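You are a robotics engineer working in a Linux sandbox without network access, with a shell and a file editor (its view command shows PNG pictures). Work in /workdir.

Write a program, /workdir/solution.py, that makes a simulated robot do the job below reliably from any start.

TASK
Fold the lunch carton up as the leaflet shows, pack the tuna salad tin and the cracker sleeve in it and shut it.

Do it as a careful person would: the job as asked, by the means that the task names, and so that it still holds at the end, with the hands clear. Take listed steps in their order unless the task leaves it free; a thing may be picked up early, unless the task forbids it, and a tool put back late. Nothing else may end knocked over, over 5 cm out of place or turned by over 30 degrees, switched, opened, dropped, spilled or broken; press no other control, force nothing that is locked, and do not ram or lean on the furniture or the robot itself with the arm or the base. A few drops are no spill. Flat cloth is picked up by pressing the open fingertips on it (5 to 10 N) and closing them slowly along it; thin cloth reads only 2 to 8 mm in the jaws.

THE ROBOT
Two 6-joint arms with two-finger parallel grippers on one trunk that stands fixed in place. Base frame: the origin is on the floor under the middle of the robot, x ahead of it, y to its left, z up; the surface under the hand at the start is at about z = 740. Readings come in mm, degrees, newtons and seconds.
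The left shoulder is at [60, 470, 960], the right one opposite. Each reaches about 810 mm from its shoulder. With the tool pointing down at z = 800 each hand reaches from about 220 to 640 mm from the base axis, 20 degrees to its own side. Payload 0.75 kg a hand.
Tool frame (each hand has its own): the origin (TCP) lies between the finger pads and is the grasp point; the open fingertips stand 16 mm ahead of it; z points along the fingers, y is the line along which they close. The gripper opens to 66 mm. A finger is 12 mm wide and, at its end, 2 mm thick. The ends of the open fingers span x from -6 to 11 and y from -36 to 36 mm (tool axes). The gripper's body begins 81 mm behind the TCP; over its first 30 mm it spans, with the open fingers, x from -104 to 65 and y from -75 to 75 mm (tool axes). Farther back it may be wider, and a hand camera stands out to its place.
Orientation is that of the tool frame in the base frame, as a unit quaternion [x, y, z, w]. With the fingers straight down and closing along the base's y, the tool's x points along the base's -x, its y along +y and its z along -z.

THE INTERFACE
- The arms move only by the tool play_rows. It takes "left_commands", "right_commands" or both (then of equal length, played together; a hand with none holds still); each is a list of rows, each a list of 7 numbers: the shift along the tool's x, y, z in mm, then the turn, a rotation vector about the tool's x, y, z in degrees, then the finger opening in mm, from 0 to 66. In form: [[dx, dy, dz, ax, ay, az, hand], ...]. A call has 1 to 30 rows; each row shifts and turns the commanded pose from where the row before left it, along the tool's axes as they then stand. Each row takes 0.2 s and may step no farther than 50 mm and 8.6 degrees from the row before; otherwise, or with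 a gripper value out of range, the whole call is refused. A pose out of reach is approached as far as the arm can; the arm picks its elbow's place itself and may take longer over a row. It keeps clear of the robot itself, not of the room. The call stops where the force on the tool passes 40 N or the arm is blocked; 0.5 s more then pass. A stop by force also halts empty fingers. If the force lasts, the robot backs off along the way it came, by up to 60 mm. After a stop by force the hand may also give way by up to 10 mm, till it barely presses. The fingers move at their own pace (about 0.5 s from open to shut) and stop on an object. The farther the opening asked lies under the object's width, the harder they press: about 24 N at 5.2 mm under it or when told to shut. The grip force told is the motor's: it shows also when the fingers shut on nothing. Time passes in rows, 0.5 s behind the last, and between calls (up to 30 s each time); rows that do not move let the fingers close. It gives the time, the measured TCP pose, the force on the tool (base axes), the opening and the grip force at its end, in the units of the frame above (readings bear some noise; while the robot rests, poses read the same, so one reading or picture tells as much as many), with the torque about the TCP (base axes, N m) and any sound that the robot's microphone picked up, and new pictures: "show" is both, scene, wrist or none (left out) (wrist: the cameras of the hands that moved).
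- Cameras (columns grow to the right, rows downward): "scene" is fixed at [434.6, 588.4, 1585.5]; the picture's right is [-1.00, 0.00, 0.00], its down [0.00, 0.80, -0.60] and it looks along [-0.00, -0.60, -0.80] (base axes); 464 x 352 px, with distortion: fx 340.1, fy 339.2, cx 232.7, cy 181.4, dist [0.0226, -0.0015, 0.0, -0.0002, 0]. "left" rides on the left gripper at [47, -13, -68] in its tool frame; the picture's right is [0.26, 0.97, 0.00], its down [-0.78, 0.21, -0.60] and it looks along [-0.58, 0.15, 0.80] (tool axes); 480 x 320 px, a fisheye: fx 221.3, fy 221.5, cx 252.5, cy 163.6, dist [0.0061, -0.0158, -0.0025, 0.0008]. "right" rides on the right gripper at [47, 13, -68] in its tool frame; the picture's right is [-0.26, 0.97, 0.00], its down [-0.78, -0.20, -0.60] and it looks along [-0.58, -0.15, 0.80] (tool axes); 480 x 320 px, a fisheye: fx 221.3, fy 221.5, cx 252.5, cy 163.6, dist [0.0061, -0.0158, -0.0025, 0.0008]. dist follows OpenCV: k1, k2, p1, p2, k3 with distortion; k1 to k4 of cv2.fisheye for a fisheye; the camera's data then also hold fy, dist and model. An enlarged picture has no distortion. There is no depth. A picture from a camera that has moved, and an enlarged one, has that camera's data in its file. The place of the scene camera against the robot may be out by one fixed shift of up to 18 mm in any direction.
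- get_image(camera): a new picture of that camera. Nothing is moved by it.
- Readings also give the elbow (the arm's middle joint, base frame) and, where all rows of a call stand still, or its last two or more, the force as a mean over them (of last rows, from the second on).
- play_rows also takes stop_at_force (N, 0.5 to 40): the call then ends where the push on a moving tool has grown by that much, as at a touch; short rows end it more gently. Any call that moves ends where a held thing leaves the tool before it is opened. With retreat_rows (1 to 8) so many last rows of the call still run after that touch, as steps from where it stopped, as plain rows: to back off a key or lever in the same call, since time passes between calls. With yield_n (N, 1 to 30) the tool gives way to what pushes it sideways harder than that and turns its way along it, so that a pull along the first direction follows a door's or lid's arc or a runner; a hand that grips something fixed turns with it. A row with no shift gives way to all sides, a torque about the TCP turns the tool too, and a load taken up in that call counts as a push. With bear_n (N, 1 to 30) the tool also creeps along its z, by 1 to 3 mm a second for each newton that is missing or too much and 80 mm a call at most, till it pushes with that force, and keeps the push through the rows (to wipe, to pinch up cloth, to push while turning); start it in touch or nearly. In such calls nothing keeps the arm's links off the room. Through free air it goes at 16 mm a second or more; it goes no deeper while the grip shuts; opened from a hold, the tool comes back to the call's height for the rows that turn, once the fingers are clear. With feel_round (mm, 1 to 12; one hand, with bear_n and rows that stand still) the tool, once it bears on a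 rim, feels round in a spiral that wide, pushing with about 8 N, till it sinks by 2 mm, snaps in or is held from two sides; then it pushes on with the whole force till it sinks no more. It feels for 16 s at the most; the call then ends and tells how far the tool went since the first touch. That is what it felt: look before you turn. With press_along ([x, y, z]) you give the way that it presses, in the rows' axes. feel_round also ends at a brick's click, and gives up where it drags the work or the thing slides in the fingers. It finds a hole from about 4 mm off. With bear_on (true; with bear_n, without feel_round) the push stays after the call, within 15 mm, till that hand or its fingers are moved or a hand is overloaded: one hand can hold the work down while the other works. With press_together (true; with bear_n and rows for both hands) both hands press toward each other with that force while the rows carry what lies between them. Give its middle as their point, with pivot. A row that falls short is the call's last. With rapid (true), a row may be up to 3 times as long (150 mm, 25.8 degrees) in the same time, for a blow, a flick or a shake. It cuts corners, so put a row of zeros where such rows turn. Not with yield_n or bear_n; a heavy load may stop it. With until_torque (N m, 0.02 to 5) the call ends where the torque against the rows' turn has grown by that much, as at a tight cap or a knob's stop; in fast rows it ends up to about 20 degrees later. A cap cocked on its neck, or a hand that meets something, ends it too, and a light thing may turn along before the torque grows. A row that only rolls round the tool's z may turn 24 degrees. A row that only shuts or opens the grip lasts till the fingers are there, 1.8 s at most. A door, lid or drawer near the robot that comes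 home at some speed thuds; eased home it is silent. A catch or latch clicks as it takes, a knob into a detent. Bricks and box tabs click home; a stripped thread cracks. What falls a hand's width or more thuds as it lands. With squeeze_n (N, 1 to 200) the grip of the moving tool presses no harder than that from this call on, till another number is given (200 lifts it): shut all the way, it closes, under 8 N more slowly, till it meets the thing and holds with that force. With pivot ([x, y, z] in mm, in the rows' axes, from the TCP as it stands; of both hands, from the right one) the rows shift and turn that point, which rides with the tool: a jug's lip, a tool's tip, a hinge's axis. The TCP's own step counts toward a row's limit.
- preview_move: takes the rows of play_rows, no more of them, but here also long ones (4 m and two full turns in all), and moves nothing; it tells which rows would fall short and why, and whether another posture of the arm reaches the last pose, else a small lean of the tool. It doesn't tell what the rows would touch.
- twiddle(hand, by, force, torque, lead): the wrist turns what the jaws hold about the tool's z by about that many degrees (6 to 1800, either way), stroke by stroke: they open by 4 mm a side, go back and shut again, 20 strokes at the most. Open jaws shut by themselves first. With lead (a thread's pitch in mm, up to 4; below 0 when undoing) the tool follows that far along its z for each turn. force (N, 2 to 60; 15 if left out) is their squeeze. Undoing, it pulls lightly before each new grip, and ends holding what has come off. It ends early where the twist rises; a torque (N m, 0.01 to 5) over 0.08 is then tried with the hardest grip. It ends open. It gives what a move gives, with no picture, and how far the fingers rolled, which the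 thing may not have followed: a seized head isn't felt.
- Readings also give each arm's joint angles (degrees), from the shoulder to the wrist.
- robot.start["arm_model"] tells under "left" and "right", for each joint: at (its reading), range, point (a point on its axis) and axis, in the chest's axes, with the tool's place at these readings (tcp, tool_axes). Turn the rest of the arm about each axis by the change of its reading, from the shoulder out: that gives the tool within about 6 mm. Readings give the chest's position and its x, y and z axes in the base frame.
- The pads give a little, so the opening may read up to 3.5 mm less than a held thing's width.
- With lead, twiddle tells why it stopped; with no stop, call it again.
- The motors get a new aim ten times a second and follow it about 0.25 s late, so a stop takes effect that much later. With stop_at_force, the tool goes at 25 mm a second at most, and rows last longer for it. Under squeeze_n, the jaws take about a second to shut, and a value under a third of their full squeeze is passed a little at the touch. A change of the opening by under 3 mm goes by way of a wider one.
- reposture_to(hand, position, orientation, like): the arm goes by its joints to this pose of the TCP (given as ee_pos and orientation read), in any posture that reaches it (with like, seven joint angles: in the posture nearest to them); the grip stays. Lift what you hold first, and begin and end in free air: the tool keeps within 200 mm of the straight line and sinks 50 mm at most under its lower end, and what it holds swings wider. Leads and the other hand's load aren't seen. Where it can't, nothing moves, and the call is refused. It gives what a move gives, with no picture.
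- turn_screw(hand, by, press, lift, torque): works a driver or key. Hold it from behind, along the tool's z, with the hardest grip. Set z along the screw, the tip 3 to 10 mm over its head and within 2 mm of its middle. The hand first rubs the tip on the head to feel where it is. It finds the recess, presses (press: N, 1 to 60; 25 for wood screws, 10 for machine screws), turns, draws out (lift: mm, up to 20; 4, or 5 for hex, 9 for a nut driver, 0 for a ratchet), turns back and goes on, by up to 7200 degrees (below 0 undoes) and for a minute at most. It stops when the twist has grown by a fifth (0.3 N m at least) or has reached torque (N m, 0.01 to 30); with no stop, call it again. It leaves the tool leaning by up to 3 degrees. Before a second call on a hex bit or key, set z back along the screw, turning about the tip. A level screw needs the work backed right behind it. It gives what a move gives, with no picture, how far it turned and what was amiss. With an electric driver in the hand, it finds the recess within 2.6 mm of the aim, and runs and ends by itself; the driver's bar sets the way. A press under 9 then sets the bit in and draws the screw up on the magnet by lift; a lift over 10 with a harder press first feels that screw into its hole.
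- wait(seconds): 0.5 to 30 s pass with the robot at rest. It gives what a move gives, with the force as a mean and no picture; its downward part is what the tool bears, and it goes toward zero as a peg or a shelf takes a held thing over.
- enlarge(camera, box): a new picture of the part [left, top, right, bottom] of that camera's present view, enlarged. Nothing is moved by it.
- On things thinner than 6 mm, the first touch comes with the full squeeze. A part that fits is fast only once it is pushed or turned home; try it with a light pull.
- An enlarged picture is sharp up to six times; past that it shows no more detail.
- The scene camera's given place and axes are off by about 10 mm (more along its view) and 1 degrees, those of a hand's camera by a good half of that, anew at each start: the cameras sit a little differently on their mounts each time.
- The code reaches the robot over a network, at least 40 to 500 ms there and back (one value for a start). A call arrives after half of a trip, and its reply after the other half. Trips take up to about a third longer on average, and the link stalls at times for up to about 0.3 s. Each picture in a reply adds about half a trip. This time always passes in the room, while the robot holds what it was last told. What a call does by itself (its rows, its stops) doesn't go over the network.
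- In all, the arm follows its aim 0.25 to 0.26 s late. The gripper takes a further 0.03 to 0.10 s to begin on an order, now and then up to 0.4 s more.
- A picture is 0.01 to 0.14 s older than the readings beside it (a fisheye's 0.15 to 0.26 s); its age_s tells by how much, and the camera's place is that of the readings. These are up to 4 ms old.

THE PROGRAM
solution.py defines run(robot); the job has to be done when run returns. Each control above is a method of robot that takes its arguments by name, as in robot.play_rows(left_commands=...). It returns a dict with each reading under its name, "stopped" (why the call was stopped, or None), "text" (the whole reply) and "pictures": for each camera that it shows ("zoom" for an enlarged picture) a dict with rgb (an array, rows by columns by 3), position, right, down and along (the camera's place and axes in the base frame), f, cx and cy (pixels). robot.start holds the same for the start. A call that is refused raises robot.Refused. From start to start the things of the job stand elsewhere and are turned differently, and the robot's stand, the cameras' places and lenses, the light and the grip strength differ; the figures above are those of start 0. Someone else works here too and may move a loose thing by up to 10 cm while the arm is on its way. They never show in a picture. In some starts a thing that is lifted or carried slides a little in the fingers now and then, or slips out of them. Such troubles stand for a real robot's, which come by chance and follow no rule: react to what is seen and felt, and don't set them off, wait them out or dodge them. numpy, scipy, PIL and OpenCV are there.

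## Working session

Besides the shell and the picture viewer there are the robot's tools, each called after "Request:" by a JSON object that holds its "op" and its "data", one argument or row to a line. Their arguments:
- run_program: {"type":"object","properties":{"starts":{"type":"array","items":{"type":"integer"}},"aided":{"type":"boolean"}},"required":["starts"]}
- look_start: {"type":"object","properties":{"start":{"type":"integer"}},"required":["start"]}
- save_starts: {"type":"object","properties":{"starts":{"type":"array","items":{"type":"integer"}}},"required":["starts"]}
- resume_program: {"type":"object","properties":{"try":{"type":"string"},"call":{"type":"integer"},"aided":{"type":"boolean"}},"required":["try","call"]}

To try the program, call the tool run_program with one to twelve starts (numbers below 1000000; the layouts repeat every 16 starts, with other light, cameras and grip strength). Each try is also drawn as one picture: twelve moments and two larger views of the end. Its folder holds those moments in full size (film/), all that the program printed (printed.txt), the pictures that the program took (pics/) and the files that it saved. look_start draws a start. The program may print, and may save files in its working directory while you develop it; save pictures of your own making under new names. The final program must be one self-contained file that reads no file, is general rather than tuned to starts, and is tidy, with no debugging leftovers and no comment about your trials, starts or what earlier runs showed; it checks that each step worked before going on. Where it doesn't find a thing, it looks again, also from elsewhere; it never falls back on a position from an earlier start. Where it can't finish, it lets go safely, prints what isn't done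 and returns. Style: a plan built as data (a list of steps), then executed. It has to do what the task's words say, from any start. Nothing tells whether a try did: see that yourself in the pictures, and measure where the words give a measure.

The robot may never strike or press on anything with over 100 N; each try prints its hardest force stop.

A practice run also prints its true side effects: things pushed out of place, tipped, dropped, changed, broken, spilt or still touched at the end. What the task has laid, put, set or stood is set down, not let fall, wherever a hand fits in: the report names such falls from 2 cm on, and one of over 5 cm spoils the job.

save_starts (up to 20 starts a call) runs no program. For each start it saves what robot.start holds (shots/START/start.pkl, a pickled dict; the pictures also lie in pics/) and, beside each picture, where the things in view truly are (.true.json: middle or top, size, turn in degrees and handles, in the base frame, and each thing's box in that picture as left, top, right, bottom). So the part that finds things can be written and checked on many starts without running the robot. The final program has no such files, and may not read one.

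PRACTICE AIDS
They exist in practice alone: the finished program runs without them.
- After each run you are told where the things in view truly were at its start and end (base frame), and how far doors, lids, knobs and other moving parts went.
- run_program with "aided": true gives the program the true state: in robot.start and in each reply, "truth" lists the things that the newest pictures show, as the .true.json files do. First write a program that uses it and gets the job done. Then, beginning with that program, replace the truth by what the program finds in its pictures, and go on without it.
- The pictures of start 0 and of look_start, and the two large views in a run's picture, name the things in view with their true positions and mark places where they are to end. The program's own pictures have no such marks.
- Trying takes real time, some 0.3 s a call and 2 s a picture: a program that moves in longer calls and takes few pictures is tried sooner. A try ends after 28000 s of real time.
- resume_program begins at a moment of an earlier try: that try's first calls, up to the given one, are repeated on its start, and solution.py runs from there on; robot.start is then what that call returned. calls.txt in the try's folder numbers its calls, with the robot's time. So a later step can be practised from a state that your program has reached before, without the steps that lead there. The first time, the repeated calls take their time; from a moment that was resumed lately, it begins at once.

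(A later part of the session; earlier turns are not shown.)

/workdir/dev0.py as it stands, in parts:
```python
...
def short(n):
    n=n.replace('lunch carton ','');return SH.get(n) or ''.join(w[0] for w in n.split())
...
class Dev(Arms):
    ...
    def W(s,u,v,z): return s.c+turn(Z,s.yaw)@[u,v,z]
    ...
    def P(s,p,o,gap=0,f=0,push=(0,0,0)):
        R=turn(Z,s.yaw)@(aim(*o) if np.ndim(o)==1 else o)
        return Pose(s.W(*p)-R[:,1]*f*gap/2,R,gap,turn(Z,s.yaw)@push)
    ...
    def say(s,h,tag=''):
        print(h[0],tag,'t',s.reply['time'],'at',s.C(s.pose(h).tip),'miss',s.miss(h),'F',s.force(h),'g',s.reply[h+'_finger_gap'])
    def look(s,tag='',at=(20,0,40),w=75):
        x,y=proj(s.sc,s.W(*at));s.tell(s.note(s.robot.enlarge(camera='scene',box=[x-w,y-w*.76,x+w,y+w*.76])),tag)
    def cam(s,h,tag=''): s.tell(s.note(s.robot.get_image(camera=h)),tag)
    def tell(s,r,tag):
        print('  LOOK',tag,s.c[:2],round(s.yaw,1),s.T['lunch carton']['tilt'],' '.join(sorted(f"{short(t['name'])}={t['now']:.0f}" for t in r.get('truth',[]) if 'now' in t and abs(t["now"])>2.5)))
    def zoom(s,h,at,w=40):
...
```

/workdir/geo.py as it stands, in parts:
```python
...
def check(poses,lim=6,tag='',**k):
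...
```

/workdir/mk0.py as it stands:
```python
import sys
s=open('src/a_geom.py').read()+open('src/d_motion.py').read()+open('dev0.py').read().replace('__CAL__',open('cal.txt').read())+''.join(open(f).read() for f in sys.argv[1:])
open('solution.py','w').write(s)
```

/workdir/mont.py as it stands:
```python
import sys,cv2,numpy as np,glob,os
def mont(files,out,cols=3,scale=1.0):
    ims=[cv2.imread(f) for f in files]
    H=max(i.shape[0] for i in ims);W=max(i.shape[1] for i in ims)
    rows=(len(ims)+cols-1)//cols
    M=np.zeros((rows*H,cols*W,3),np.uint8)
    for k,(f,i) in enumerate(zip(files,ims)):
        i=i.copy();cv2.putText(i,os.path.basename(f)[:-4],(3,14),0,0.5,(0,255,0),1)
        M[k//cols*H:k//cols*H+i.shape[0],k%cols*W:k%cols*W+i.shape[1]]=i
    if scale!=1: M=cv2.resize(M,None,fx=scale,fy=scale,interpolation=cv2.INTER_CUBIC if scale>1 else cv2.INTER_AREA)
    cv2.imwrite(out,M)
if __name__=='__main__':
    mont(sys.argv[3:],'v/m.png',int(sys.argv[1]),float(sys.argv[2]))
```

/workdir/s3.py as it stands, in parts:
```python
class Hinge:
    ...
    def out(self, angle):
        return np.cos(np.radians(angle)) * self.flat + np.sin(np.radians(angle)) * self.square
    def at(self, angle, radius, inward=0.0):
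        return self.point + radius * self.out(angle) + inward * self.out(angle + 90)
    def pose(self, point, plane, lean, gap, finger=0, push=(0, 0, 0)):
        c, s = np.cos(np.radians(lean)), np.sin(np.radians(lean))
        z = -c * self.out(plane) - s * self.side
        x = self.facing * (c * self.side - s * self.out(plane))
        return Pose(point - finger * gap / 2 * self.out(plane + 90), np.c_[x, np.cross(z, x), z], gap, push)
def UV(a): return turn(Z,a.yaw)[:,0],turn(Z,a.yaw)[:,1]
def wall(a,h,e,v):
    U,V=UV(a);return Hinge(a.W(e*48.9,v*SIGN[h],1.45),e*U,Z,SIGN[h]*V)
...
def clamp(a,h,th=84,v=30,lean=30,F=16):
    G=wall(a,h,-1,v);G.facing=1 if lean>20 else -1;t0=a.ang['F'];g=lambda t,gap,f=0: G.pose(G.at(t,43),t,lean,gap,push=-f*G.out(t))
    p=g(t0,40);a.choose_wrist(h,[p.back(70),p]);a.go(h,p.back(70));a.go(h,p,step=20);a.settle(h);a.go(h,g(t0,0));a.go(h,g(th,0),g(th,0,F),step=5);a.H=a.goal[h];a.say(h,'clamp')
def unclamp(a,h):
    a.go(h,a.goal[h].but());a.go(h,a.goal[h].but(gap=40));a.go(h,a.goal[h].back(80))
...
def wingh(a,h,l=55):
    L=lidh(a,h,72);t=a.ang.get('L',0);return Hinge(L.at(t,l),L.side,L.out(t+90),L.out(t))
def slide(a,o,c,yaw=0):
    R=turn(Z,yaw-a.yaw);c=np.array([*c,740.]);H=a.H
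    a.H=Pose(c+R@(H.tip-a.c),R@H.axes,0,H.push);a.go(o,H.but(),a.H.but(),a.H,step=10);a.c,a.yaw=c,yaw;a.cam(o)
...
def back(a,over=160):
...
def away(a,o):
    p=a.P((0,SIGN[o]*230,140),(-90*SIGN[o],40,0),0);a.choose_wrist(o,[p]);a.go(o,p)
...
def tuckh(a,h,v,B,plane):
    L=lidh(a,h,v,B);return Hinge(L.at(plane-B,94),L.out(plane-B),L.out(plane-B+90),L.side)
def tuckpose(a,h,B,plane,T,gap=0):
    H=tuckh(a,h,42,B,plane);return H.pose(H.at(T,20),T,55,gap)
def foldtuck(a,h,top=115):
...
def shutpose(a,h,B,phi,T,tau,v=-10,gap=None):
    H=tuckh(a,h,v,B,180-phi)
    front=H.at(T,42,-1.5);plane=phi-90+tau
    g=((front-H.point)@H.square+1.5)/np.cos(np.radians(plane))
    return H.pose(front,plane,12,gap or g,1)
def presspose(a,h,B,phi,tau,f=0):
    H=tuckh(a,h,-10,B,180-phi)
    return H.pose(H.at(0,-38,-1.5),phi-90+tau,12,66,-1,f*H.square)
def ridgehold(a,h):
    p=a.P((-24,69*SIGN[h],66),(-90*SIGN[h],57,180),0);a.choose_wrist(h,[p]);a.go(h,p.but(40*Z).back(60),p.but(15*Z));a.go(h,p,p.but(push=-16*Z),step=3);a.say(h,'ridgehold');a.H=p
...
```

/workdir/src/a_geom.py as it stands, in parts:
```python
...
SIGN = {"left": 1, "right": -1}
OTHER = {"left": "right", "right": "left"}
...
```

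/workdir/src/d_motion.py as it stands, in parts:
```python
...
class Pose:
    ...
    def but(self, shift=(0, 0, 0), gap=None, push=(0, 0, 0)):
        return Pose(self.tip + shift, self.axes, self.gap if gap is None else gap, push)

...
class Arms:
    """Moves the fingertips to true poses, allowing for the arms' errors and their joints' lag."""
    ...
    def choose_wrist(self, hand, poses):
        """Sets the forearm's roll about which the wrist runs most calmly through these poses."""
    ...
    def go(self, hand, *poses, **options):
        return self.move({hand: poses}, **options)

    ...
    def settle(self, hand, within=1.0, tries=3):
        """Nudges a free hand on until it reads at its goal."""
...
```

```bash
cd /workdir
python3 - <<'E'
s=open('s3.py').read()
s=s[:s.index('def ridgehold')]
s=s.replace("H=tuckh(a,h,42,B,plane);return H.pose(H.at(T,20),T,55,gap)","H=tuckh(a,h,-5,B,plane);return H.pose(H.at(T,20),T,42,gap)")
s+='''def ridgehold(a,h,v=82,tilt=35,F=18):
    p=a.P((-10,v*SIGN[h],68),(-90*SIGN[h],tilt,180),48);a.choose_wrist(h,[p]);a.go(h,p.but(30*Z).back(70),p.but(10*Z));a.settle(h);a.go(h,p,p.but(push=-F*Z),step=3);a.say(h,'ridgehold');a.H=a.goal[h]
def unridge(a,h): a.go(h,a.H.but(15*Z),a.H.but(30*Z).back(80));away(a,h)
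def wingpose(a,h,al,gap=0):
    H=wingh(a,h,52);return H.pose(H.at(al,22),al,45,gap)
def pinchw(H,al,f=0):
    up=H.at(al,40,-1.5);tau=np.interp(al,[0,90,170],[26,22,3])
    gap=(up-H.point)@H.out(90-tau)+np.interp(al,[100,170],[19,3])
    return H.pose(up,-tau,20,np.clip(gap,0,66),1,f*H.out(al+90))
def foldwing(a,h):
    g=lambda *k: wingpose(a,h,*k);ps=[g(t) for t in range(0,111,10)];V=UV(a)[1]*SIGN[h]
    p=g(0,40);a.choose_wrist(h,[p.back(80)]+ps);a.go(h,p.back(80));a.go(h,p,step=20);a.settle(h);a.go(h,ps[0]);a.say(h,'grip')
    a.go(h,*ps[1:],step=5);a.cam(h);a.go(h,ps[9],ps[7],ps[6],step=5);a.go(h,ps[6].but(gap=30));a.go(h,ps[6].back(70,30));a.cam(h,'rel')
    a.ang.update(B=90,L=0);H=wingh(a,h,50)
    p=pinchw(H,35);a.choose_wrist(h,[p.but(60*V)]+[pinchw(H,x) for x in range(40,181,20)])
    a.go(h,p.but(70*V),p,step=25)
    for al in (90,130,175):
        a.go(h,*[pinchw(H,x,f=np.interp(x,[90,150],[2,0])) for x in (al-28,al-14,al)],step=6);a.cam(h)
    a.go(h,a.goal[h].but(gap=0));a.say(h,'pinch');a.cam(h);a.robot.wait(seconds=4)
    a.go(h,pinchw(H,110).but(gap=66));a.go(h,a.goal[h].but(70*V));a.cam(h,'rel')
def foldtuck(a,h,top=95):
    B=a.ang['B'];pl=B+a.ang.get('L',0);g=lambda T,gap=0,pl=pl: tuckpose(a,h,B,pl,T,gap)
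    p=g(0,40);a.choose_wrist(h,[p.back(80)]+[g(t) for t in range(0,101,20)]);a.go(h,p.back(80).but(100*SIGN[h]*Y),p.back(80));a.go(h,p,step=20);a.settle(h);a.go(h,g(0));a.say(h,'grip')
    a.go(h,*[g(t) for t in np.linspace(10,top,9)],step=5);a.cam(h)
    a.go(h,g(75),g(55),step=5);a.go(h,g(55,30));a.go(h,g(55,30).back(70));a.cam(h,'rel')
def shut(a,h):
    o=OTHER[h];a.cam(o);B=a.ang['B'];f0=180-B-a.ang.get('L',0);T=a.ang.get('T',58);U,V=UV(a);V=V*SIGN[h]
    def g(B,f,*k,F=0,**kw): return shutpose(a,h,B,f,*k,v=10,**kw).but(push=F*wall(a,h,1,0).out(270-f))
    p=g(B,f0,T-10,80-f0,gap=56);a.choose_wrist(h,[p.but(25*Z),g(90,60,116,0),g(90,28,116,28)])
    a.go(h,p.but(25*Z+60*V),p.but(20*Z),p)
    a.go(h,*[g(B,f0,t,80-f0,gap=48) for t in (70,85,100)],step=4);a.say(h,'tuck');a.cam(o)
    a.go(h,g(88,85,104,-10,F=1),g(91,75,108,-5,F=3),g(91,65,110,0,F=3),step=4);a.say(h,65);a.cam(o)
    for f in (50,40,28): a.go(h,g(91,f+5,112,(60-f)*.75,F=2.5),g(91,f,112,(65-f)*.75,F=2.5),step=3);a.say(h,f);a.cam(o)
    a.go(h,*[presspose(a,h,88,f,f*.7+8,2) for f in (26,20,14,8,2)],step=3);a.cam(o)
    a.go(h,presspose(a,h,88,-2,6,3),step=2);a.say(h,'press');a.cam(o);a.robot.wait(seconds=25);a.cam(o)
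    a.go(h,a.goal[h].but(70*Z),step=8);a.cam(o);a.robot.wait(seconds=15);a.cam(o);a.cam(h)
'''
s=s.replace("H=tuckh(a,h,-10,B,180-phi)","H=tuckh(a,h,10,B,180-phi)")
open('s3.py','w').write(s)
s=open('dev0.py').read()
s=s.replace("""if 'now' in t and abs(t["now"])>2.5""","""if 'now' in t and abs(t["now"])>2.5 and not(len(short(t['name']))>1 and abs(t['now']-90)<2.5 and 'wing' not in t['name'])""")
open('dev0.py','w').write(s)
E
cat > g1.py <<'E'
exec(open('geo.py').read());exec(open('s3.py').read())
a.ang=dict(B=84,F=88,L=0);a.c[0]=345
K=dict(F=88,lfe=90,lbe=90,rfe=90,rbe=90,low=90,row=90,lwt=90,rwt=90,liw=90,riw=90)
for al in (0,60,110): check({'right':wingpose(a,'right',al,3)},lim=9,B=84,rlw=al,**K)
for T in (0,50,95): check({'left':tuckpose(a,'left',84,84,T,3)},lim=9,B=84,rlw=95,llw=95,T=T,**K)
check({'left':a.P((-10,72,68),(-90,55,180),48)},lim=9,B=91,**K)
for L in (0,20,40,70): check({'left':a.P((-10,82,68),(-90,35,180),48)},lim=9,B=91,L=L,llw=92,T=112,**K)
E
python3 g1.py
cat > e.py <<'E'
def run(robot):
    a=Dev(robot);a.ang.update(F=88,B=84);a.look()
    clamp(a,'left',88);slide(a,'left',(345,0),0);unclamp(a,'left');a.cam('left')
    ridgehold(a,'left',72,55);foldwing(a,'right');away(a,'right');unridge(a,'left');a.look()
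    ridgehold(a,'right');foldwing(a,'left');foldtuck(a,'left');shut(a,'left');away(a,'left');unridge(a,'right');a.look()
E
python3 mk0.py s3.py e.py && python3 dry.py 398,29,-6;  awk '$2>646 && $2<660' runs/062_start0/calls.txt
```

```text
 R[102, 61, 47, 82], tip+/rlw 0, tip-/rlw 0, f+/rlw 0, f-/rlw 0
 R[114, -51, 17, -108], tip+/rlw 0, tip-/rlw 0, f+/rlw 0, f-/rlw 0
 R[79, -42, 69, -76], tip+/rlw 0, tip-/rlw 0, f+/rlw 0, f-/rlw 0
 L[76, -44, 52, 68], tip+/T 0, tip-/T 0, f+/T 0, f-/T 0
 L[107, -17, -7, 70], tip+/T 0, tip-/T 0, f+/T 0, f-/T 0
 L[114, -24, -63, 100], tip+/T 0, tip-/T 0, f+/T 0, f-/T 0, f-/llw 7
 L[120, 75, -41, 145], tip+/lfe 3, tip+/low 2, tip+/lwt 0, tip+/liw 0, tip-/low 2, tip-/lwt 0, tip-/liw 0, f+/lfe 4, f+/low 2, f+/lwt 0, f+/liw 5, f-/low 2, f-/lwt 0, f-/liw 5, f-/llw 4
 L[113, -57, 29, -86], tip+/lfe 5, tip+/low 2, tip+/lwt 1, tip+/liw 5, tip-/low 2, tip-/lwt 1, tip-/liw 5, tip-/llw 8, f+/lwt 9, f-/lwt 9, f-/llw 9
 L[113, -57, 29, -86], tip+/lfe 5, tip+/low 2, tip+/lwt 1, tip+/liw 5, tip-/low 2, tip-/lwt 1, tip-/liw 5, tip-/llw 5, f+/lwt 9, f-/lwt 9, f-/llw 9
 L[113, -57, 29, -86], tip+/lfe 5, tip+/low 2, tip+/lwt 1, tip+/liw 5, tip+/llw 8, tip-/low 2, tip-/lwt 1, tip-/liw 5, tip-/llw 5, f+/lwt 9, f-/lwt 9, f-/llw 8
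 L[113, -57, 29, -86], tip+/lfe 5, tip+/low 2, tip+/lwt 1, tip+/liw 5, tip+/llw 5, tip-/L 7, tip-/low 2, tip-/lwt 1, tip-/liw 5, tip-/llw 5, f+/lwt 9, f+/llw 8, f-/lwt 9, f-/llw 8
ridgehold 503 left err 0.3 -34/28/64 -87/43/-51 -101/39/-40
foldwing 513 right err 0.5 0/84/52 56/53/86
foldwing 514 right err 2.5 63/45/82 73/15/100 123/-19/81 131/-51/99
foldwing 517 right err 0.2 135/-26/70 71/79/43 76/74/48
ridgehold 503 right err 0.2 57/45/-109 -135/-42/-80 -123/-32/-92
foldwing 513 left err 0.3 -55/45/109 123/-50/100
foldwing 514 left err 2.7 115/-41/105 85/-12/105 84/20/74 61/49/70
foldwing 517 left err 0.2 70/24/86 -69/79/-43 -74/74/-48
away 477 left err 0.0 1/53/27 -55/45/109
ok 118.80000000000115
CLOSE ridgehold 503 table left hous 19
CLOSE foldwing 513 table left hous 19
CLOSE foldwing 514 table left hous 19
CLOSE foldwing 517 table left hous 19
CLOSE foldwing 519 table left hous 19
CLOSE foldwing 520 table left hous 19
CLOSE foldwing 521 table left hous 19
CLOSE away 477 table left hous 19
CLOSE ridgehold 503 stand right hous 40
CLOSE foldwing 514 stand left hous 29
CLOSE foldwing 517 stand left hous 34
CLOSE foldtuck 525 stand left body 28
CLOSE foldtuck 525 stand left hous 29
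CLOSE foldtuck 526 stand left body 31
CLOSE foldtuck 526 stand left hous 32
CLOSE shut 535 stand left rail 40
361 646.5 s play_rows
362 646.7 s get_image
363 649.0 s play_rows
364 649.2 s get_image
365 652.9 s play_rows
366 654.6 s play_rows
367 656.1 s play_rows
368 657.0 s play_rows
369 657.9 s play_rows
370 658.8 s play_rows
```

```bash
cd /workdir && sed -i 's/(345,0),0/(360,0),0/' e.py && sed -i 's/a.P((-10,v\*SIGN\[h\],68),(-90\*SIGN\[h\],tilt,180),48)/a.P((-13,v*SIGN[h],68),(-90*SIGN[h],tilt,180),44)/' s3.py && python3 mk0.py s3.py e.py && python3 dry.py 398,29,-6 | grep -v "err\|table"
```

```text
ok 119.00000000000115
```

Request:
{"op": "resume_program", "data": {
  "try": "062_start0",
  "call": 365,
  "aided": true
}}

```text
start 0: the program crashed; ended at 815 s after 95 calls; force stops 0; side effects: lunch carton right side is still touched; picture: runs/063_start0/film.png
truly, at the start (base frame, mm): lunch carton middle [382.0, -1.0, 741.0], turned -92.0 degrees; tuna salad tin middle [433.0, 342.0, 749.0], turned -69.0 degrees; lunch carton inside top [386.0, -1.0, 743.0], turned -92.0 degrees; cracker sleeve middle [360.0, -313.0, 749.0], turned -81.0 degrees; lunch carton left front ear middle [306.0, 102.0, 741.0], turned to -0.0 degrees (shut 90.0, open 0.0); lunch carton left outer wall middle [386.0, 114.0, 741.0], turned to -0.0 degrees (shut 90.0, open 0.0); lunch carton left wall top middle [387.0, 148.0, 741.0], turned to -0.0 degrees (shut 90.0, open 0.0); lunch carton left inner wall middle [388.0, 182.0, 741.0], turned to -0.0 degrees (shut 90.0, open 0.0); lunch carton right wall top middle [377.0, -151.0, 741.0], turned to -0.0 degrees (shut 90.0, open 0.0); lunch carton right front ear middle [300.0, -100.0, 741.0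], turned to -0.0 degrees (shut 90.0, open 0.0); lunch carton right inner wall middle [376.0, -185.0, 741.0], turned to -0.0 degrees (shut 90.0, open 0.0); lunch carton right outer wall middle [378.0, -116.0, 741.0], turned to -0.0 degrees (shut 90.0, open 0.0); lunch carton front wall middle [302.0, 1.0, 741.0], turned to 0.0 degrees (shut 90.0, open 0.0); lunch carton left back ear middle [464.0, 97.0, 741.0], turned to 0.0 degrees (shut 90.0, open 0.0); lunch carton right back ear middle [458.0, -105.0, 741.0], turned to 0.0 degrees (shut 90.0, open 0.0); lunch carton back wall middle [463.0, -4.0, 741.0], turned to -0.0 degrees (shut 90.0, open 0.0)
truly, at the end (base frame, mm): lunch carton middle [403.0, 13.0, 741.0], turned -86.0 degrees; tuna salad tin middle [405.0, -25.0, 752.0], turned 5.0 degrees; lunch carton inside top [407.0, 13.0, 743.0], turned -86.0 degrees; cracker sleeve middle [403.0, 46.0, 752.0], turned -173.0 degrees; lunch carton right front ear middle [380.0, -69.0, 772.0], turned to 89.7 degrees (shut 90.0, open 0.0); lunch carton right wall top middle [409.0, -67.0, 805.0], turned to 87.5 degrees (shut 90.0, open 0.0); lunch carton right outer wall middle [409.0, -71.0, 773.0], turned to 89.6 degrees (shut 90.0, open 0.0); lunch carton right inner wall middle [408.0, -64.0, 774.0], turned to 91.8 degrees (shut 90.0, open 0.0); lunch carton tuck flap middle [430.0, 15.0, 920.0], turned to 41.0 degrees (shut 90.0, open 0.0); lunch carton right lid wing middle [436.0, -68.0, 851.0], turned to 61.4 degrees (shut 90.0, open 0.0); lunch carton front wall middle [353.0, 9.0, 773.0], turned to 88.2 degrees (shut 90.0, open 0.0); lunch carton left lid wing middle [423.0, 82.0, 851.0], turned to 101.4 degrees (shut 90.0, open 0.0); lunch carton lid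 middle [450.0, 16.0, 852.0], turned to 0.6 degrees (shut 90.0, open 0.0); lunch carton back wall middle [451.0, 16.0, 773.0], turned to 90.6 degrees (shut 90.0, open 0.0); lunch carton left wall top middle [397.0, 93.0, 804.0], turned to 94.6 degrees (shut 90.0, open 0.0); lunch carton left inner wall middle [397.0, 89.0, 773.0], turned to 84.8 degrees (shut 90.0, open 0.0)
truly, parts that move: lunch carton left front ear turns from 90 (shut) to 0 (open) degrees: -0 at the start, -0 to 90.7 on the way, 89.4 at the end; lunch carton left outer wall turns from 90 (shut) to 0 (open) degrees: -0 at the start, -0 to 90.4 on the way, 89.6 at the end; lunch carton left wall top turns from 90 (shut) to 0 (open) degrees: -0 at the start, -0 to 95.1 on the way, 94.6 at the end; lunch carton left inner wall turns from 90 (shut) to 0 (open) degrees: -0 at the start, -0 to 89.2 on the way, 84.8 at the end; lunch carton right wall top turns from 90 (shut) to 0 (open) degrees: -0 at the start, -0 to 88.6 on the way, 87.5 at the end; lunch carton right front ear turns from 90 (shut) to 0 (open) degrees: -0 at the start, -0 to 90 on the way, 89.7 at the end; lunch carton right inner wall turns from 90 (shut) to 0 (open) degrees: -0 at the start, -0 to 91.8 on the way, 91.8 at the end; lunch carton right outer wall turns from 90 (shut) to 0 (open) degrees: -0 at the start, -0 to 90.4 on the way, 89.6 at the end
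.4
r grip t 691.1 at [ 61.4 -94.8 115. ] miss [-0.7 -0.8 -1.2] F [1.8 1.6 0.5] g 2.0
  LOOK  [364.    4.3] 1.5 0 F=88 L=-3 lwt=93 rlw=108
  LOOK rel [364.    4.3] 1.5 0 B=84 F=88 liw=86 lwt=94 rlw=55
  LOOK  [366.    5.2] 2.8 0 liw=85 lwt=94 rlw=76
  LOOK  [372.    9.8] 7.6 0 liw=85 lwt=94 rlw=93
  LOOK  [376.2  11.8] 9.3 0 liw=85 lwt=95 rlw=107
r pinch t 717.2 at [ 36.  -54.3 113.9] miss [ 8.8 -9.5 -1. ] F [ 3.9 -2.7 -0.6] g 53.8
  LOOK  [376.2  11.8] 9.3 0 liw=85 lwt=95 rlw=107
  LOOK rel [374.8  10.7] 8.1 0 B=90 F=88 liw=84 lwt=95 rlw=62
  LOOK  [373.2  12.8] 7.9 0 liw=84 lwt=95 rlw=62
r ridgehold t 749.2 at [-22.9 -89.9  46.8] miss [ -8.7  -9.2 -21.2] F [0.8 0.5 1.3] g 44.4
l grip t 760.8 at [ 47.3  95.  114.2] miss [-1.   0.9 -2.7] F [-1.8  3.2  4.2] g 2.0
  LOOK  [380.2  13. ] 12.9 1 liw=84 llw=106 lwt=95 rlw=62
  LOOK rel [380.   12.9] 12.4 0 B=90 F=88 llw=53 lwt=95 rlw=62
  LOOK  [380.2  13.2] 12.1 1 F=88 liw=84 llw=92 lwt=95 rlw=62
  LOOK  [386.  12.] 7.6 0 liw=85 llw=124 lwt=95 rlw=62
  LOOK  [376.2   9. ] 5.9 2 liw=85 llw=172 lwt=95 rlw=62
l pinch t 785.5 at [ 50.   43.  116.2] miss [2.7 2.6 1.2] F [-1.   4.  -0.9] g 6.4
  LOOK  [376.8   9. ] 5.9 2 liw=85 llw=172 lwt=95 rlw=62
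  LOOK rel [379.  10.] 4.2 0 B=90 F=88 liw=85 llw=102 lwt=95 rlw=61 rwt=88
l grip t 805.0 at [ 49.5  -5.6 178. ] miss [ 0.2 -0.6 -1. ] F [ 3.6 -2.9  0.7] g 2.0
  LOOK  [400.1  12.2] 4.6 0 B=91 F=88 L=10 T=82 llw=101 lwt=95 rlw=61 rwt=88
  LOOK rel [403.   12.6] 4.1 0 B=91 F=88 T=41 llw=101 lwt=95 rlw=61 rwt=88
  LOOK  [403.   12.6] 4.1 0 B=91 F=88 T=41 llw=101 lwt=95 rlw=61 rwt=88
Traceback (most recent call last):
  File "solution.py", line 542, in run
    ridgehold(a,'right');foldwing(a,'left');foldtuck(a,'left');shut(a,'left');away(a,'left');unridge(a,'right');a.look()
                                                               ~~~~^^^^^^^^^^
  File "solution.py", line 530, in shut
    p=g(B,f0,T-10,80-f0,gap=56);a.choose_wrist(h,[p.but(25*Z),g(90,60,116,0),g(90,28,116,28)])
                                ~~~~~~~~~~~~~~^^^^^^^^^^^^^^^^^^^^^^^^^^^^^^^^^^^^^^^^^^^^^^^^
  File "solution.py", line 183, in choose_wrist
    raise Trouble(f"the {hand} hand can't work at {poses[-1].tip.round()}")
<run_path>.Trouble: the left hand can't work at [387.  21. 818.]
```

```bash
cd /workdir && head -6 runs/063_start0/printed.txt; P=runs/063_start0/pics; python3 mont.py 3 1 $(ls $P/*_right.png | sed -n '3p;4p;6p') $(ls $P/*_left.png | sed -n '5p;6p;7p')
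```

```text
  LOOK  [398.  29.] -6.2 0 
l clamp t 663.0 at [-48.6  30.8  43.3] miss [ 1.9  0.6 -1.1] F [1.5 0.3 9.8] g 2.4
  LOOK  [365.    3.7] 0.7 0 B=83 F=88
  LOOK  [363.    4.3] 1.5 0 B=83 F=88
l ridgehold t 679.4 at [-11.3  72.2  66.6] miss [ 1.7  0.2 -1.4] F [-4.3  1.5 19.4] g 44.4
r grip t 691.1 at [ 61.4 -94.8 115. ] miss [-0.7 -0.8 -1.2] F [1.8 1.6 0.5] g 2.0
```

View /workdir/v/m.png

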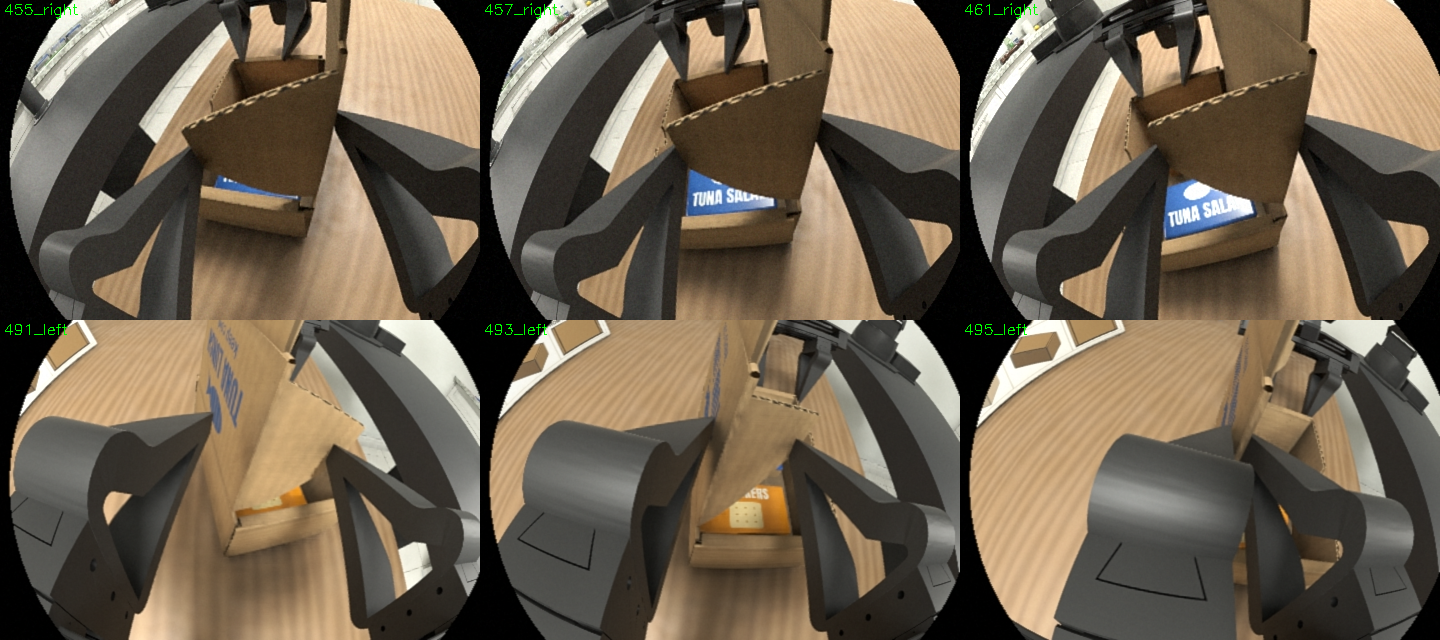

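```bash
cd /workdir
python3 - <<'E'
s=open('s3.py').read()
a=s.index("    a.ang.update(B=90,L=0);H=wingh");b=s.index("def foldtuck(a,h,top=95)")
s=s[:a]+'''    a.ang.update(B=85,L=0);H=wingh(a,h,52)
    g=lambda d,gap: H.pose(H.at(180,d),0,20,gap)
    a.choose_wrist(h,[g(-70,66),g(44,0)]);a.go(h,g(-80,66),g(-40,66),step=25)
    a.go(h,g(32,66).but(push=-2*V),step=6);a.cam(h);a.go(h,*[g(*k).but(push=-1*V) for k in ((36,56),(39,46),(42,30),(44,15))],step=3)
    a.go(h,g(44,0));a.say(h,'pinch');a.cam(h);a.robot.wait(seconds=2)
    a.go(h,g(38,40),g(25,66),g(-70,66),step=15);a.cam(h,'rel')
'''+s[b:]
s=s.replace("def ridgehold(a,h,v=82,tilt=35,F=18):\n    p=a.P((-13,v*SIGN[h],68),(-90*SIGN[h],tilt,180),48)","XX")
s=s.replace("def ridgehold(a,h,v=82,tilt=35,F=18)","def ridgehold(a,h,v=71,tilt=54,F=18)")
s=s.replace("    o=OTHER[h];a.cam(o);B=a.ang['B'];f0","""    o=OTHER[h];p=a.P((-32,71*SIGN[o],68),(-90*SIGN[o],54,180),0);a.go(o,a.H.but(10*Z),p.but(10*Z));a.go(o,p,p.but(push=-20*Z),step=3);a.H=p
    a.cam(o);B=a.ang['B'];f0""").replace("v=10,**kw","v=-20,**kw").replace("H=tuckh(a,h,10,B,180-phi)","H=tuckh(a,h,-20,B,180-phi)")
s=s.replace("    for f in (50,40,28): a.go(h,g(91,f+5,112,(60-f)*.75,F=2.5),g(91,f,112,(65-f)*.75,F=2.5),step=3);a.say(h,f);a.cam(o)\n","""    for f in (55,46,36,28):
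        a.go(h,g(91,f+5,112,(60-f)*.75,F=2.5),g(91,f,112,(65-f)*.75,F=2.5),step=3);a.say(h,f)
        if f==46: a.cam(o);a.go(o,a.H.but(10*Z),a.H.but(10*Z).back(50))
        a.cam(o)
""")
open('s3.py','w').write(s)
E
cat > e.py <<'E'
def run(robot):
    a=Dev(robot);a.ang.update(F=88,B=84);a.look()
    clamp(a,'left',88);slide(a,'left',(355,25),0);unclamp(a,'left');a.cam('left')
    ridgehold(a,'left');foldwing(a,'right');away(a,'right');unridge(a,'left');a.look()
    ridgehold(a,'right');foldwing(a,'left');foldtuck(a,'left',100);shut(a,'left');away(a,'left');away(a,'right');a.look()
E
python3 mk0.py s3.py e.py && python3 dry.py 398,29,-6 | grep -v "table"
```

```text
ridgehold 503 left err 0.3 -36/29/69 -82/45/-52 -97/40/-40
foldwing 513 right err 0.5 0/84/52 56/53/89
foldwing 514 right err 3.1 61/45/86 66/15/109 129/-21/75 133/-53/96
foldwing 517 right err 0.1 137/-27/68 95/61/43 98/58/46
foldwing 513 left err 0.4 -53/48/112 126/-58/98
foldwing 514 left err 2.2 120/-49/101 106/-19/87 68/14/94 55/44/79
foldwing 517 left err 0.0 51/19/109 -88/65/-41 -92/62/-43
foldtuck 523 left err 0.2 -89/64/-42 -44/63/82 -41/58/70
foldtuck 524 left err 2.7 -43/50/70 -43/13/89 -21/-31/84 -18/-73/100Traceback (most recent call last):
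  File "/workdir/dry.py", line 53, in <module>
    f=Fake();run(f);print('ok',f.t)
             ~~~^^^
  File "<string>", line 545, in run
  File "<string>", line 530, in shut
  File "<string>", line 183, in choose_wrist
Trouble: the left hand can't work at [339.   5. 818.]
```

```bash
cd /workdir && sed -i 's/return H.pose(front,plane,12,/return H.pose(front,plane,25,/; s/phi-90+tau,12,66/phi-90+tau,25,66/' s3.py; python3 mk0.py s3.py e.py && python3 dry.py 398,29,-6 | grep -v "table" | tail -n +10
```

```text
away 477 left err 0.1 -11/37/40 -53/48/112
away 477 right err 0.1 98/38/46 57/43/-105
ok 125.40000000000124
```

Request:
{"op": "resume_program", "data": {
  "try": "062_start0",
  "call": 365,
  "aided": true
}}

```text
start 0: the program ran to its end; ended at 893 s after 117 calls; force stops 0; side effects: none; picture: runs/064_start0/film.png
truly, at the start (base frame, mm): lunch carton middle [382.0, -1.0, 741.0], turned -92.0 degrees; tuna salad tin middle [433.0, 342.0, 749.0], turned -69.0 degrees; lunch carton inside top [386.0, -1.0, 743.0], turned -92.0 degrees; cracker sleeve middle [360.0, -313.0, 749.0], turned -81.0 degrees; lunch carton left front ear middle [306.0, 102.0, 741.0], turned to -0.0 degrees (shut 90.0, open 0.0); lunch carton left outer wall middle [386.0, 114.0, 741.0], turned to -0.0 degrees (shut 90.0, open 0.0); lunch carton left wall top middle [387.0, 148.0, 741.0], turned to -0.0 degrees (shut 90.0, open 0.0); lunch carton left inner wall middle [388.0, 182.0, 741.0], turned to -0.0 degrees (shut 90.0, open 0.0); lunch carton right wall top middle [377.0, -151.0, 741.0], turned to -0.0 degrees (shut 90.0, open 0.0); lunch carton right front ear middle [300.0, -100.0, 741.0], turned to -0.0 degrees (shut 90.0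, open 0.0); lunch carton right inner wall middle [376.0, -185.0, 741.0], turned to -0.0 degrees (shut 90.0, open 0.0); lunch carton right outer wall middle [378.0, -116.0, 741.0], turned to -0.0 degrees (shut 90.0, open 0.0); lunch carton front wall middle [302.0, 1.0, 741.0], turned to 0.0 degrees (shut 90.0, open 0.0); lunch carton left back ear middle [464.0, 97.0, 741.0], turned to 0.0 degrees (shut 90.0, open 0.0); lunch carton right back ear middle [458.0, -105.0, 741.0], turned to 0.0 degrees (shut 90.0, open 0.0); lunch carton back wall middle [463.0, -4.0, 741.0], turned to -0.0 degrees (shut 90.0, open 0.0)
truly, at the end (base frame, mm): lunch carton middle [378.0, 26.0, 741.0], turned -87.0 degrees; cracker sleeve middle [381.0, 63.0, 752.0], turned -176.0 degrees; lunch carton left wall top middle [374.0, 106.0, 804.0], turned to 93.5 degrees (shut 90.0, open 0.0); lunch carton right wall top middle [383.0, -54.0, 804.0], turned to 94.6 degrees (shut 90.0, open 0.0); lunch carton left lid wing middle [372.0, 94.0, 817.0], turned to 98.0 degrees (shut 90.0, open 0.0); lunch carton right lid wing middle [380.0, -43.0, 817.0], turned to 99.1 degrees (shut 90.0, open 0.0); lunch carton left outer wall middle [374.0, 109.0, 773.0], turned to 89.6 degrees (shut 90.0, open 0.0); lunch carton right outer wall middle [383.0, -57.0, 773.0], turned to 89.6 degrees (shut 90.0, open 0.0); lunch carton left inner wall middle [374.0, 102.0, 773.0], turned to 85.8 degrees (shut 90.0, open 0.0); lunch carton lid middle [390.0, 27.0, 835.0], turned to 48.7 degrees (shut 90.0, open 0.0); lunch carton tuck flap middle [328.0, 23.0, 857.0], turned to 58.9 degrees (shut 90.0, open 0.0); lunch carton front wall middle [330.0, 23.0, 773.0], turned to 91.1 degrees (shut 90.0, open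 0.0); lunch carton back wall middle [427.0, 29.0, 773.0], turned to 91.1 degrees (shut 90.0, open 0.0)
truly, parts that move: lunch carton left front ear turns from 90 (shut) to 0 (open) degrees: -0 at the start, -0 to 90.9 on the way, 90.5 at the end; lunch carton left outer wall turns from 90 (shut) to 0 (open) degrees: -0 at the start, -0 to 90.1 on the way, 89.6 at the end; lunch carton left wall top turns from 90 (shut) to 0 (open) degrees: -0 at the start, -0 to 94.5 on the way, 93.5 at the end; lunch carton left inner wall turns from 90 (shut) to 0 (open) degrees: -0 at the start, -0 to 89.2 on the way, 85.8 at the end; lunch carton right wall top turns from 90 (shut) to 0 (open) degrees: -0 at the start, -0 to 94.8 on the way, 94.6 at the end; lunch carton right front ear turns from 90 (shut) to 0 (open) degrees: -0 at the start, -0 to 90.1 on the way, 89.5 at the end; lunch carton right inner wall turns from 90 (shut) to 0 (open) degrees: -0 at the start, -0 to 90.9 on the way, 84.8 at the end; lunch carton right outer wall turns from 90 (shut) to 0 (open) degrees: -0 at the start, -0 to 90.2 on the way, 89.6 at the end
8 L=-3 llw=108 lwt=94 riw=85 rlw=99 rwt=95
  LOOK rel [356.  30.] 2.6 0 B=85 F=88 llw=55 lwt=94 riw=85 rlw=99 rwt=95
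  LOOK  [356.   30.1] 2.8 0 F=88 L=-3 llw=132 lwt=94 riw=85 rlw=99 rwt=95
l pinch t 779.6 at [ 57.5  26.7 116.4] miss [-1.5 -1.1 -0.1] F [-5.9  5.   3.1] g 8.2
  LOOK  [356.1  30. ] 2.5 0 B=85 llw=172 lwt=94 riw=85 rlw=99 rwt=95
  LOOK rel [356.1  30. ] 2.5 0 B=85 F=88 llw=98 lwt=94 riw=85 rlw=99 rwt=95
l grip t 797.5 at [ 68.2  -3.6 177. ] miss [ 0.2  1.4 -0.9] F [ 4.2 -3.6  0.4] g 2.0
  LOOK  [357.9  29.7] 1.6 0 B=85 F=88 T=97 llw=98 lwt=94 riw=85 rlw=99 rwt=95
  LOOK rel [359.   28.7] 0.5 0 B=85 F=88 T=49 llw=98 lwt=94 riw=85 rlw=99 rwt=95
  LOOK  [359.   27.1] 1.4 0 B=85 F=88 T=49 llw=98 lwt=94 riw=84 rlw=99 rwt=95
l tuck t 819.1 at [ 45.8 -19.9 155. ] miss [-0.1  0.1  4.9] F [-0.7  2.9  4.4] g 48.2
  LOOK  [359.   27.1] 1.4 0 B=85 F=88 L=6 T=89 llw=98 lwt=94 riw=84 rlw=99 rwt=95
l 65 t 823.1 at [ -5.2 -22.8 125.5] miss [-5.3 -3.   4. ] F [ 4.4 -3.9  3.2] g 46.2
  LOOK  [359.   27.1] 1.4 0 B=91 F=88 L=27 T=101 llw=98 lwt=94 riw=84 rlw=99 rwt=95
l 55 t 825.1 at [-13.9 -24.3 113.7] miss [-6.4 -4.5  3.2] F [ 3.8 -5.4  2.7] g 46.1
  LOOK  [359.   27.1] 1.4 0 B=91 F=88 L=37 T=103 llw=98 lwt=94 riw=84 rlw=99 rwt=95
l 46 t 827.7 at [-21.3 -23.  101.8] miss [-8.1 -3.2  1.2] F [ 2.6 -4.4  0.1] g 45.6
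  LOOK  [359.   27.1] 1.4 0 B=91 F=88 L=48 T=102 llw=98 lwt=94 riw=84 rlw=99 rwt=95
  LOOK  [359.   26.9] 1.9 0 B=91 F=88 L=49 T=101 llw=98 lwt=94 riw=85 rlw=99 rwt=95
l 36 t 832.5 at [-24.7 -23.8  91.3] miss [-7.2 -4.1  2.5] F [-0.6  0.4  4.8] g 49.1
  LOOK  [364.  26.] 2.2 0 B=91 F=91 L=58 T=93 llw=98 lwt=94 riw=85 rlw=99 rwt=95
l 28 t 834.9 at [-25.4 -22.5  75.8] miss [-6.2 -2.8 -3.2] F [-0.7 -1.1  3.6] g 47.4
  LOOK  [374.   26.8] 2.9 0 B=91 F=91 L=70 T=85 llw=98 lwt=94 riw=85 rlw=99 rwt=95
  LOOK  [378.1  26.2] 3.2 0 B=91 F=91 L=78 T=59 llw=98 lwt=94 riw=85 rlw=99 rwt=95
l press t 839.3 at [-37.9 -25.6  73.3] miss [ 0.1 -5.6 12.3] F [-7.1  7.3 15.1] g 65.6
  LOOK  [380.  23.] 3.4 0 B=91 F=91 L=78 T=59 llw=98 lwt=94 riw=85 rlw=100 rwt=95
  LOOK  [381.  22.] 3.4 0 B=91 F=91 L=80 T=59 llw=98 lwt=94 riw=85 rlw=106 rwt=95
  LOOK  [378.2  26. ] 3.3 0 B=91 F=91 L=49 T=59 llw=98 lwt=94 riw=85 rlw=99 rwt=95
  LOOK  [378.2  26. ] 3.3 0 B=91 F=91 L=49 T=59 llw=98 lwt=94 riw=85 rlw=99 rwt=95
  LOOK  [378.2  26. ] 3.3 0 B=91 F=91 L=49 T=59 llw=98 lwt=94 riw=85 rlw=99 rwt=95
  LOOK  [378.4  25.9] 3.1 0 F=91 L=49 T=59 liw=86 llw=98 lwt=94 riw=85 rlw=99 rwt=95
```

```bash
cd /workdir; awk '$2>803 && $2<821' runs/064_start0/calls.txt | tr '\n' ';'; P=runs/064_start0/pics; python3 mont.py 3 1 $(ls $P/*_right.png | tail -12 | sed -n '1p;4p;5p')
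```

```text
447 805.3 s play_rows;448 806.6 s play_rows;449 807.9 s play_rows;450 808.0 s get_image;451 809.6 s play_rows;452 811.3 s play_rows;453 811.5 s get_image;454 815.8 s play_rows;455 819.1 s play_rows;456 819.3 s get_image;
```

View /workdir/v/m.png

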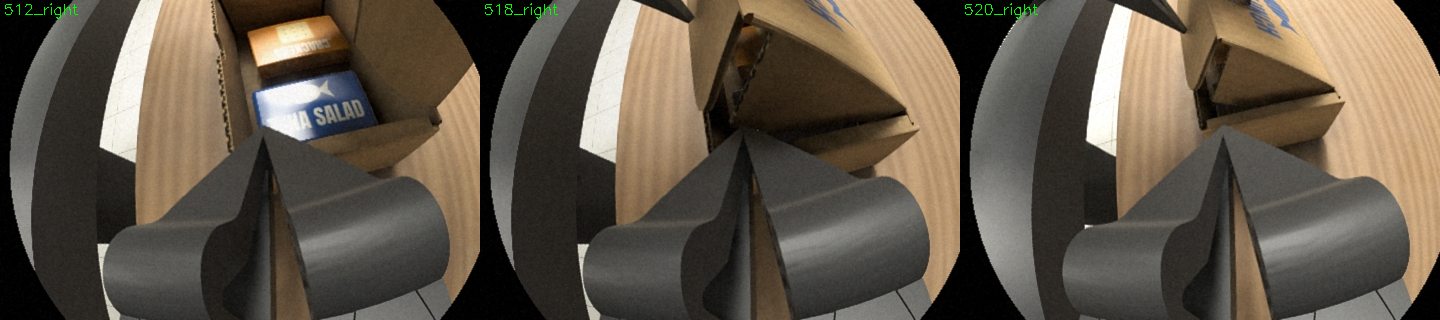

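```bash
cd /workdir && python3 - <<'E'
s=open('s3.py').read()
s=s[:s.index('def shut(a,h)')]
s+='''def cornerhold(a,o):
    p=a.P((-32,71*SIGN[o],68),(-90*SIGN[o],54,180),0);a.go(o,a.H.but(10*Z),p.but(10*Z));a.go(o,p,p.but(push=-20*Z),step=3);a.H=p
def shut(a,h,TT=115):
    o=OTHER[h];a.cam(o);B=a.ang['B'];f0=180-B-a.ang.get('L',0);T=a.ang.get('T',58);U,V=UV(a);V=V*SIGN[h];W=wall(a,h,1,0)
    def g(B,f,*k,F=0,N=2,**kw): return shutpose(a,h,B,f,*k,v=-20,**kw).but(push=F*W.out(270-f)-N*W.out(180-f))
    p=g(B,f0,T-10,80-f0,gap=56,N=0);a.choose_wrist(h,[p.but(25*Z),g(90,60,116,0),g(90,28,116,28)])
    a.go(h,p.but(25*Z+60*V),p.but(20*Z),p)
    a.go(h,*[g(B,f0,t,80-f0,gap=48) for t in (70,85,100)],step=4);a.say(h,'tuck')
    a.go(h,g(88,85,104,-10,F=1),g(91,75,108,-5,F=2),g(91,65,110,0,F=1),step=4);a.say(h,65);a.cam(o)
    for f in (55,46,36,28):
        a.go(h,g(91,f+5,TT,(60-f)*.75,F=.5),g(91,f,TT,(65-f)*.75,F=.5),step=3);a.say(h,f)
        if f==36: a.cam(o);a.go(o,a.H.but(10*Z),a.H.but(10*Z).back(50))
        a.cam(o)
    a.go(h,*[presspose(a,h,88,f,f*.7+8,1) for f in (26,20,14,8,2)],step=3);a.cam(o)
    a.go(h,presspose(a,h,88,-2,6,3),step=2);a.say(h,'press');a.cam(o);a.robot.wait(seconds=25);a.cam(o)
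    a.go(h,a.goal[h].but(70*Z),step=8);a.cam(o);a.robot.wait(seconds=15);a.cam(o);a.cam(h)
'''
open('s3.py','w').write(s)
E
cat > e.py <<'E'
def run(robot):
    AN=Arms.anchor;Arms.anchor=Arms.resync
    a=Dev(robot);AN(a,'left');a.ang.update(F=88,B=85,T=49);a.look();a.H=a.goal['right'].but(15*Z,0)
    shut(a,'left');away(a,'left');away(a,'right');a.look()
E
python3 mk0.py s3.py e.py && python3 dry.py 359,27,1 | grep -v "table" | tail -n 4
```

```text
away 477 right err 0.0 -0/98/52 -124/-48/75
ok 25.59999999999994
CLOSE shut 534 hands   1
CLOSE shut 536 hands   7
```

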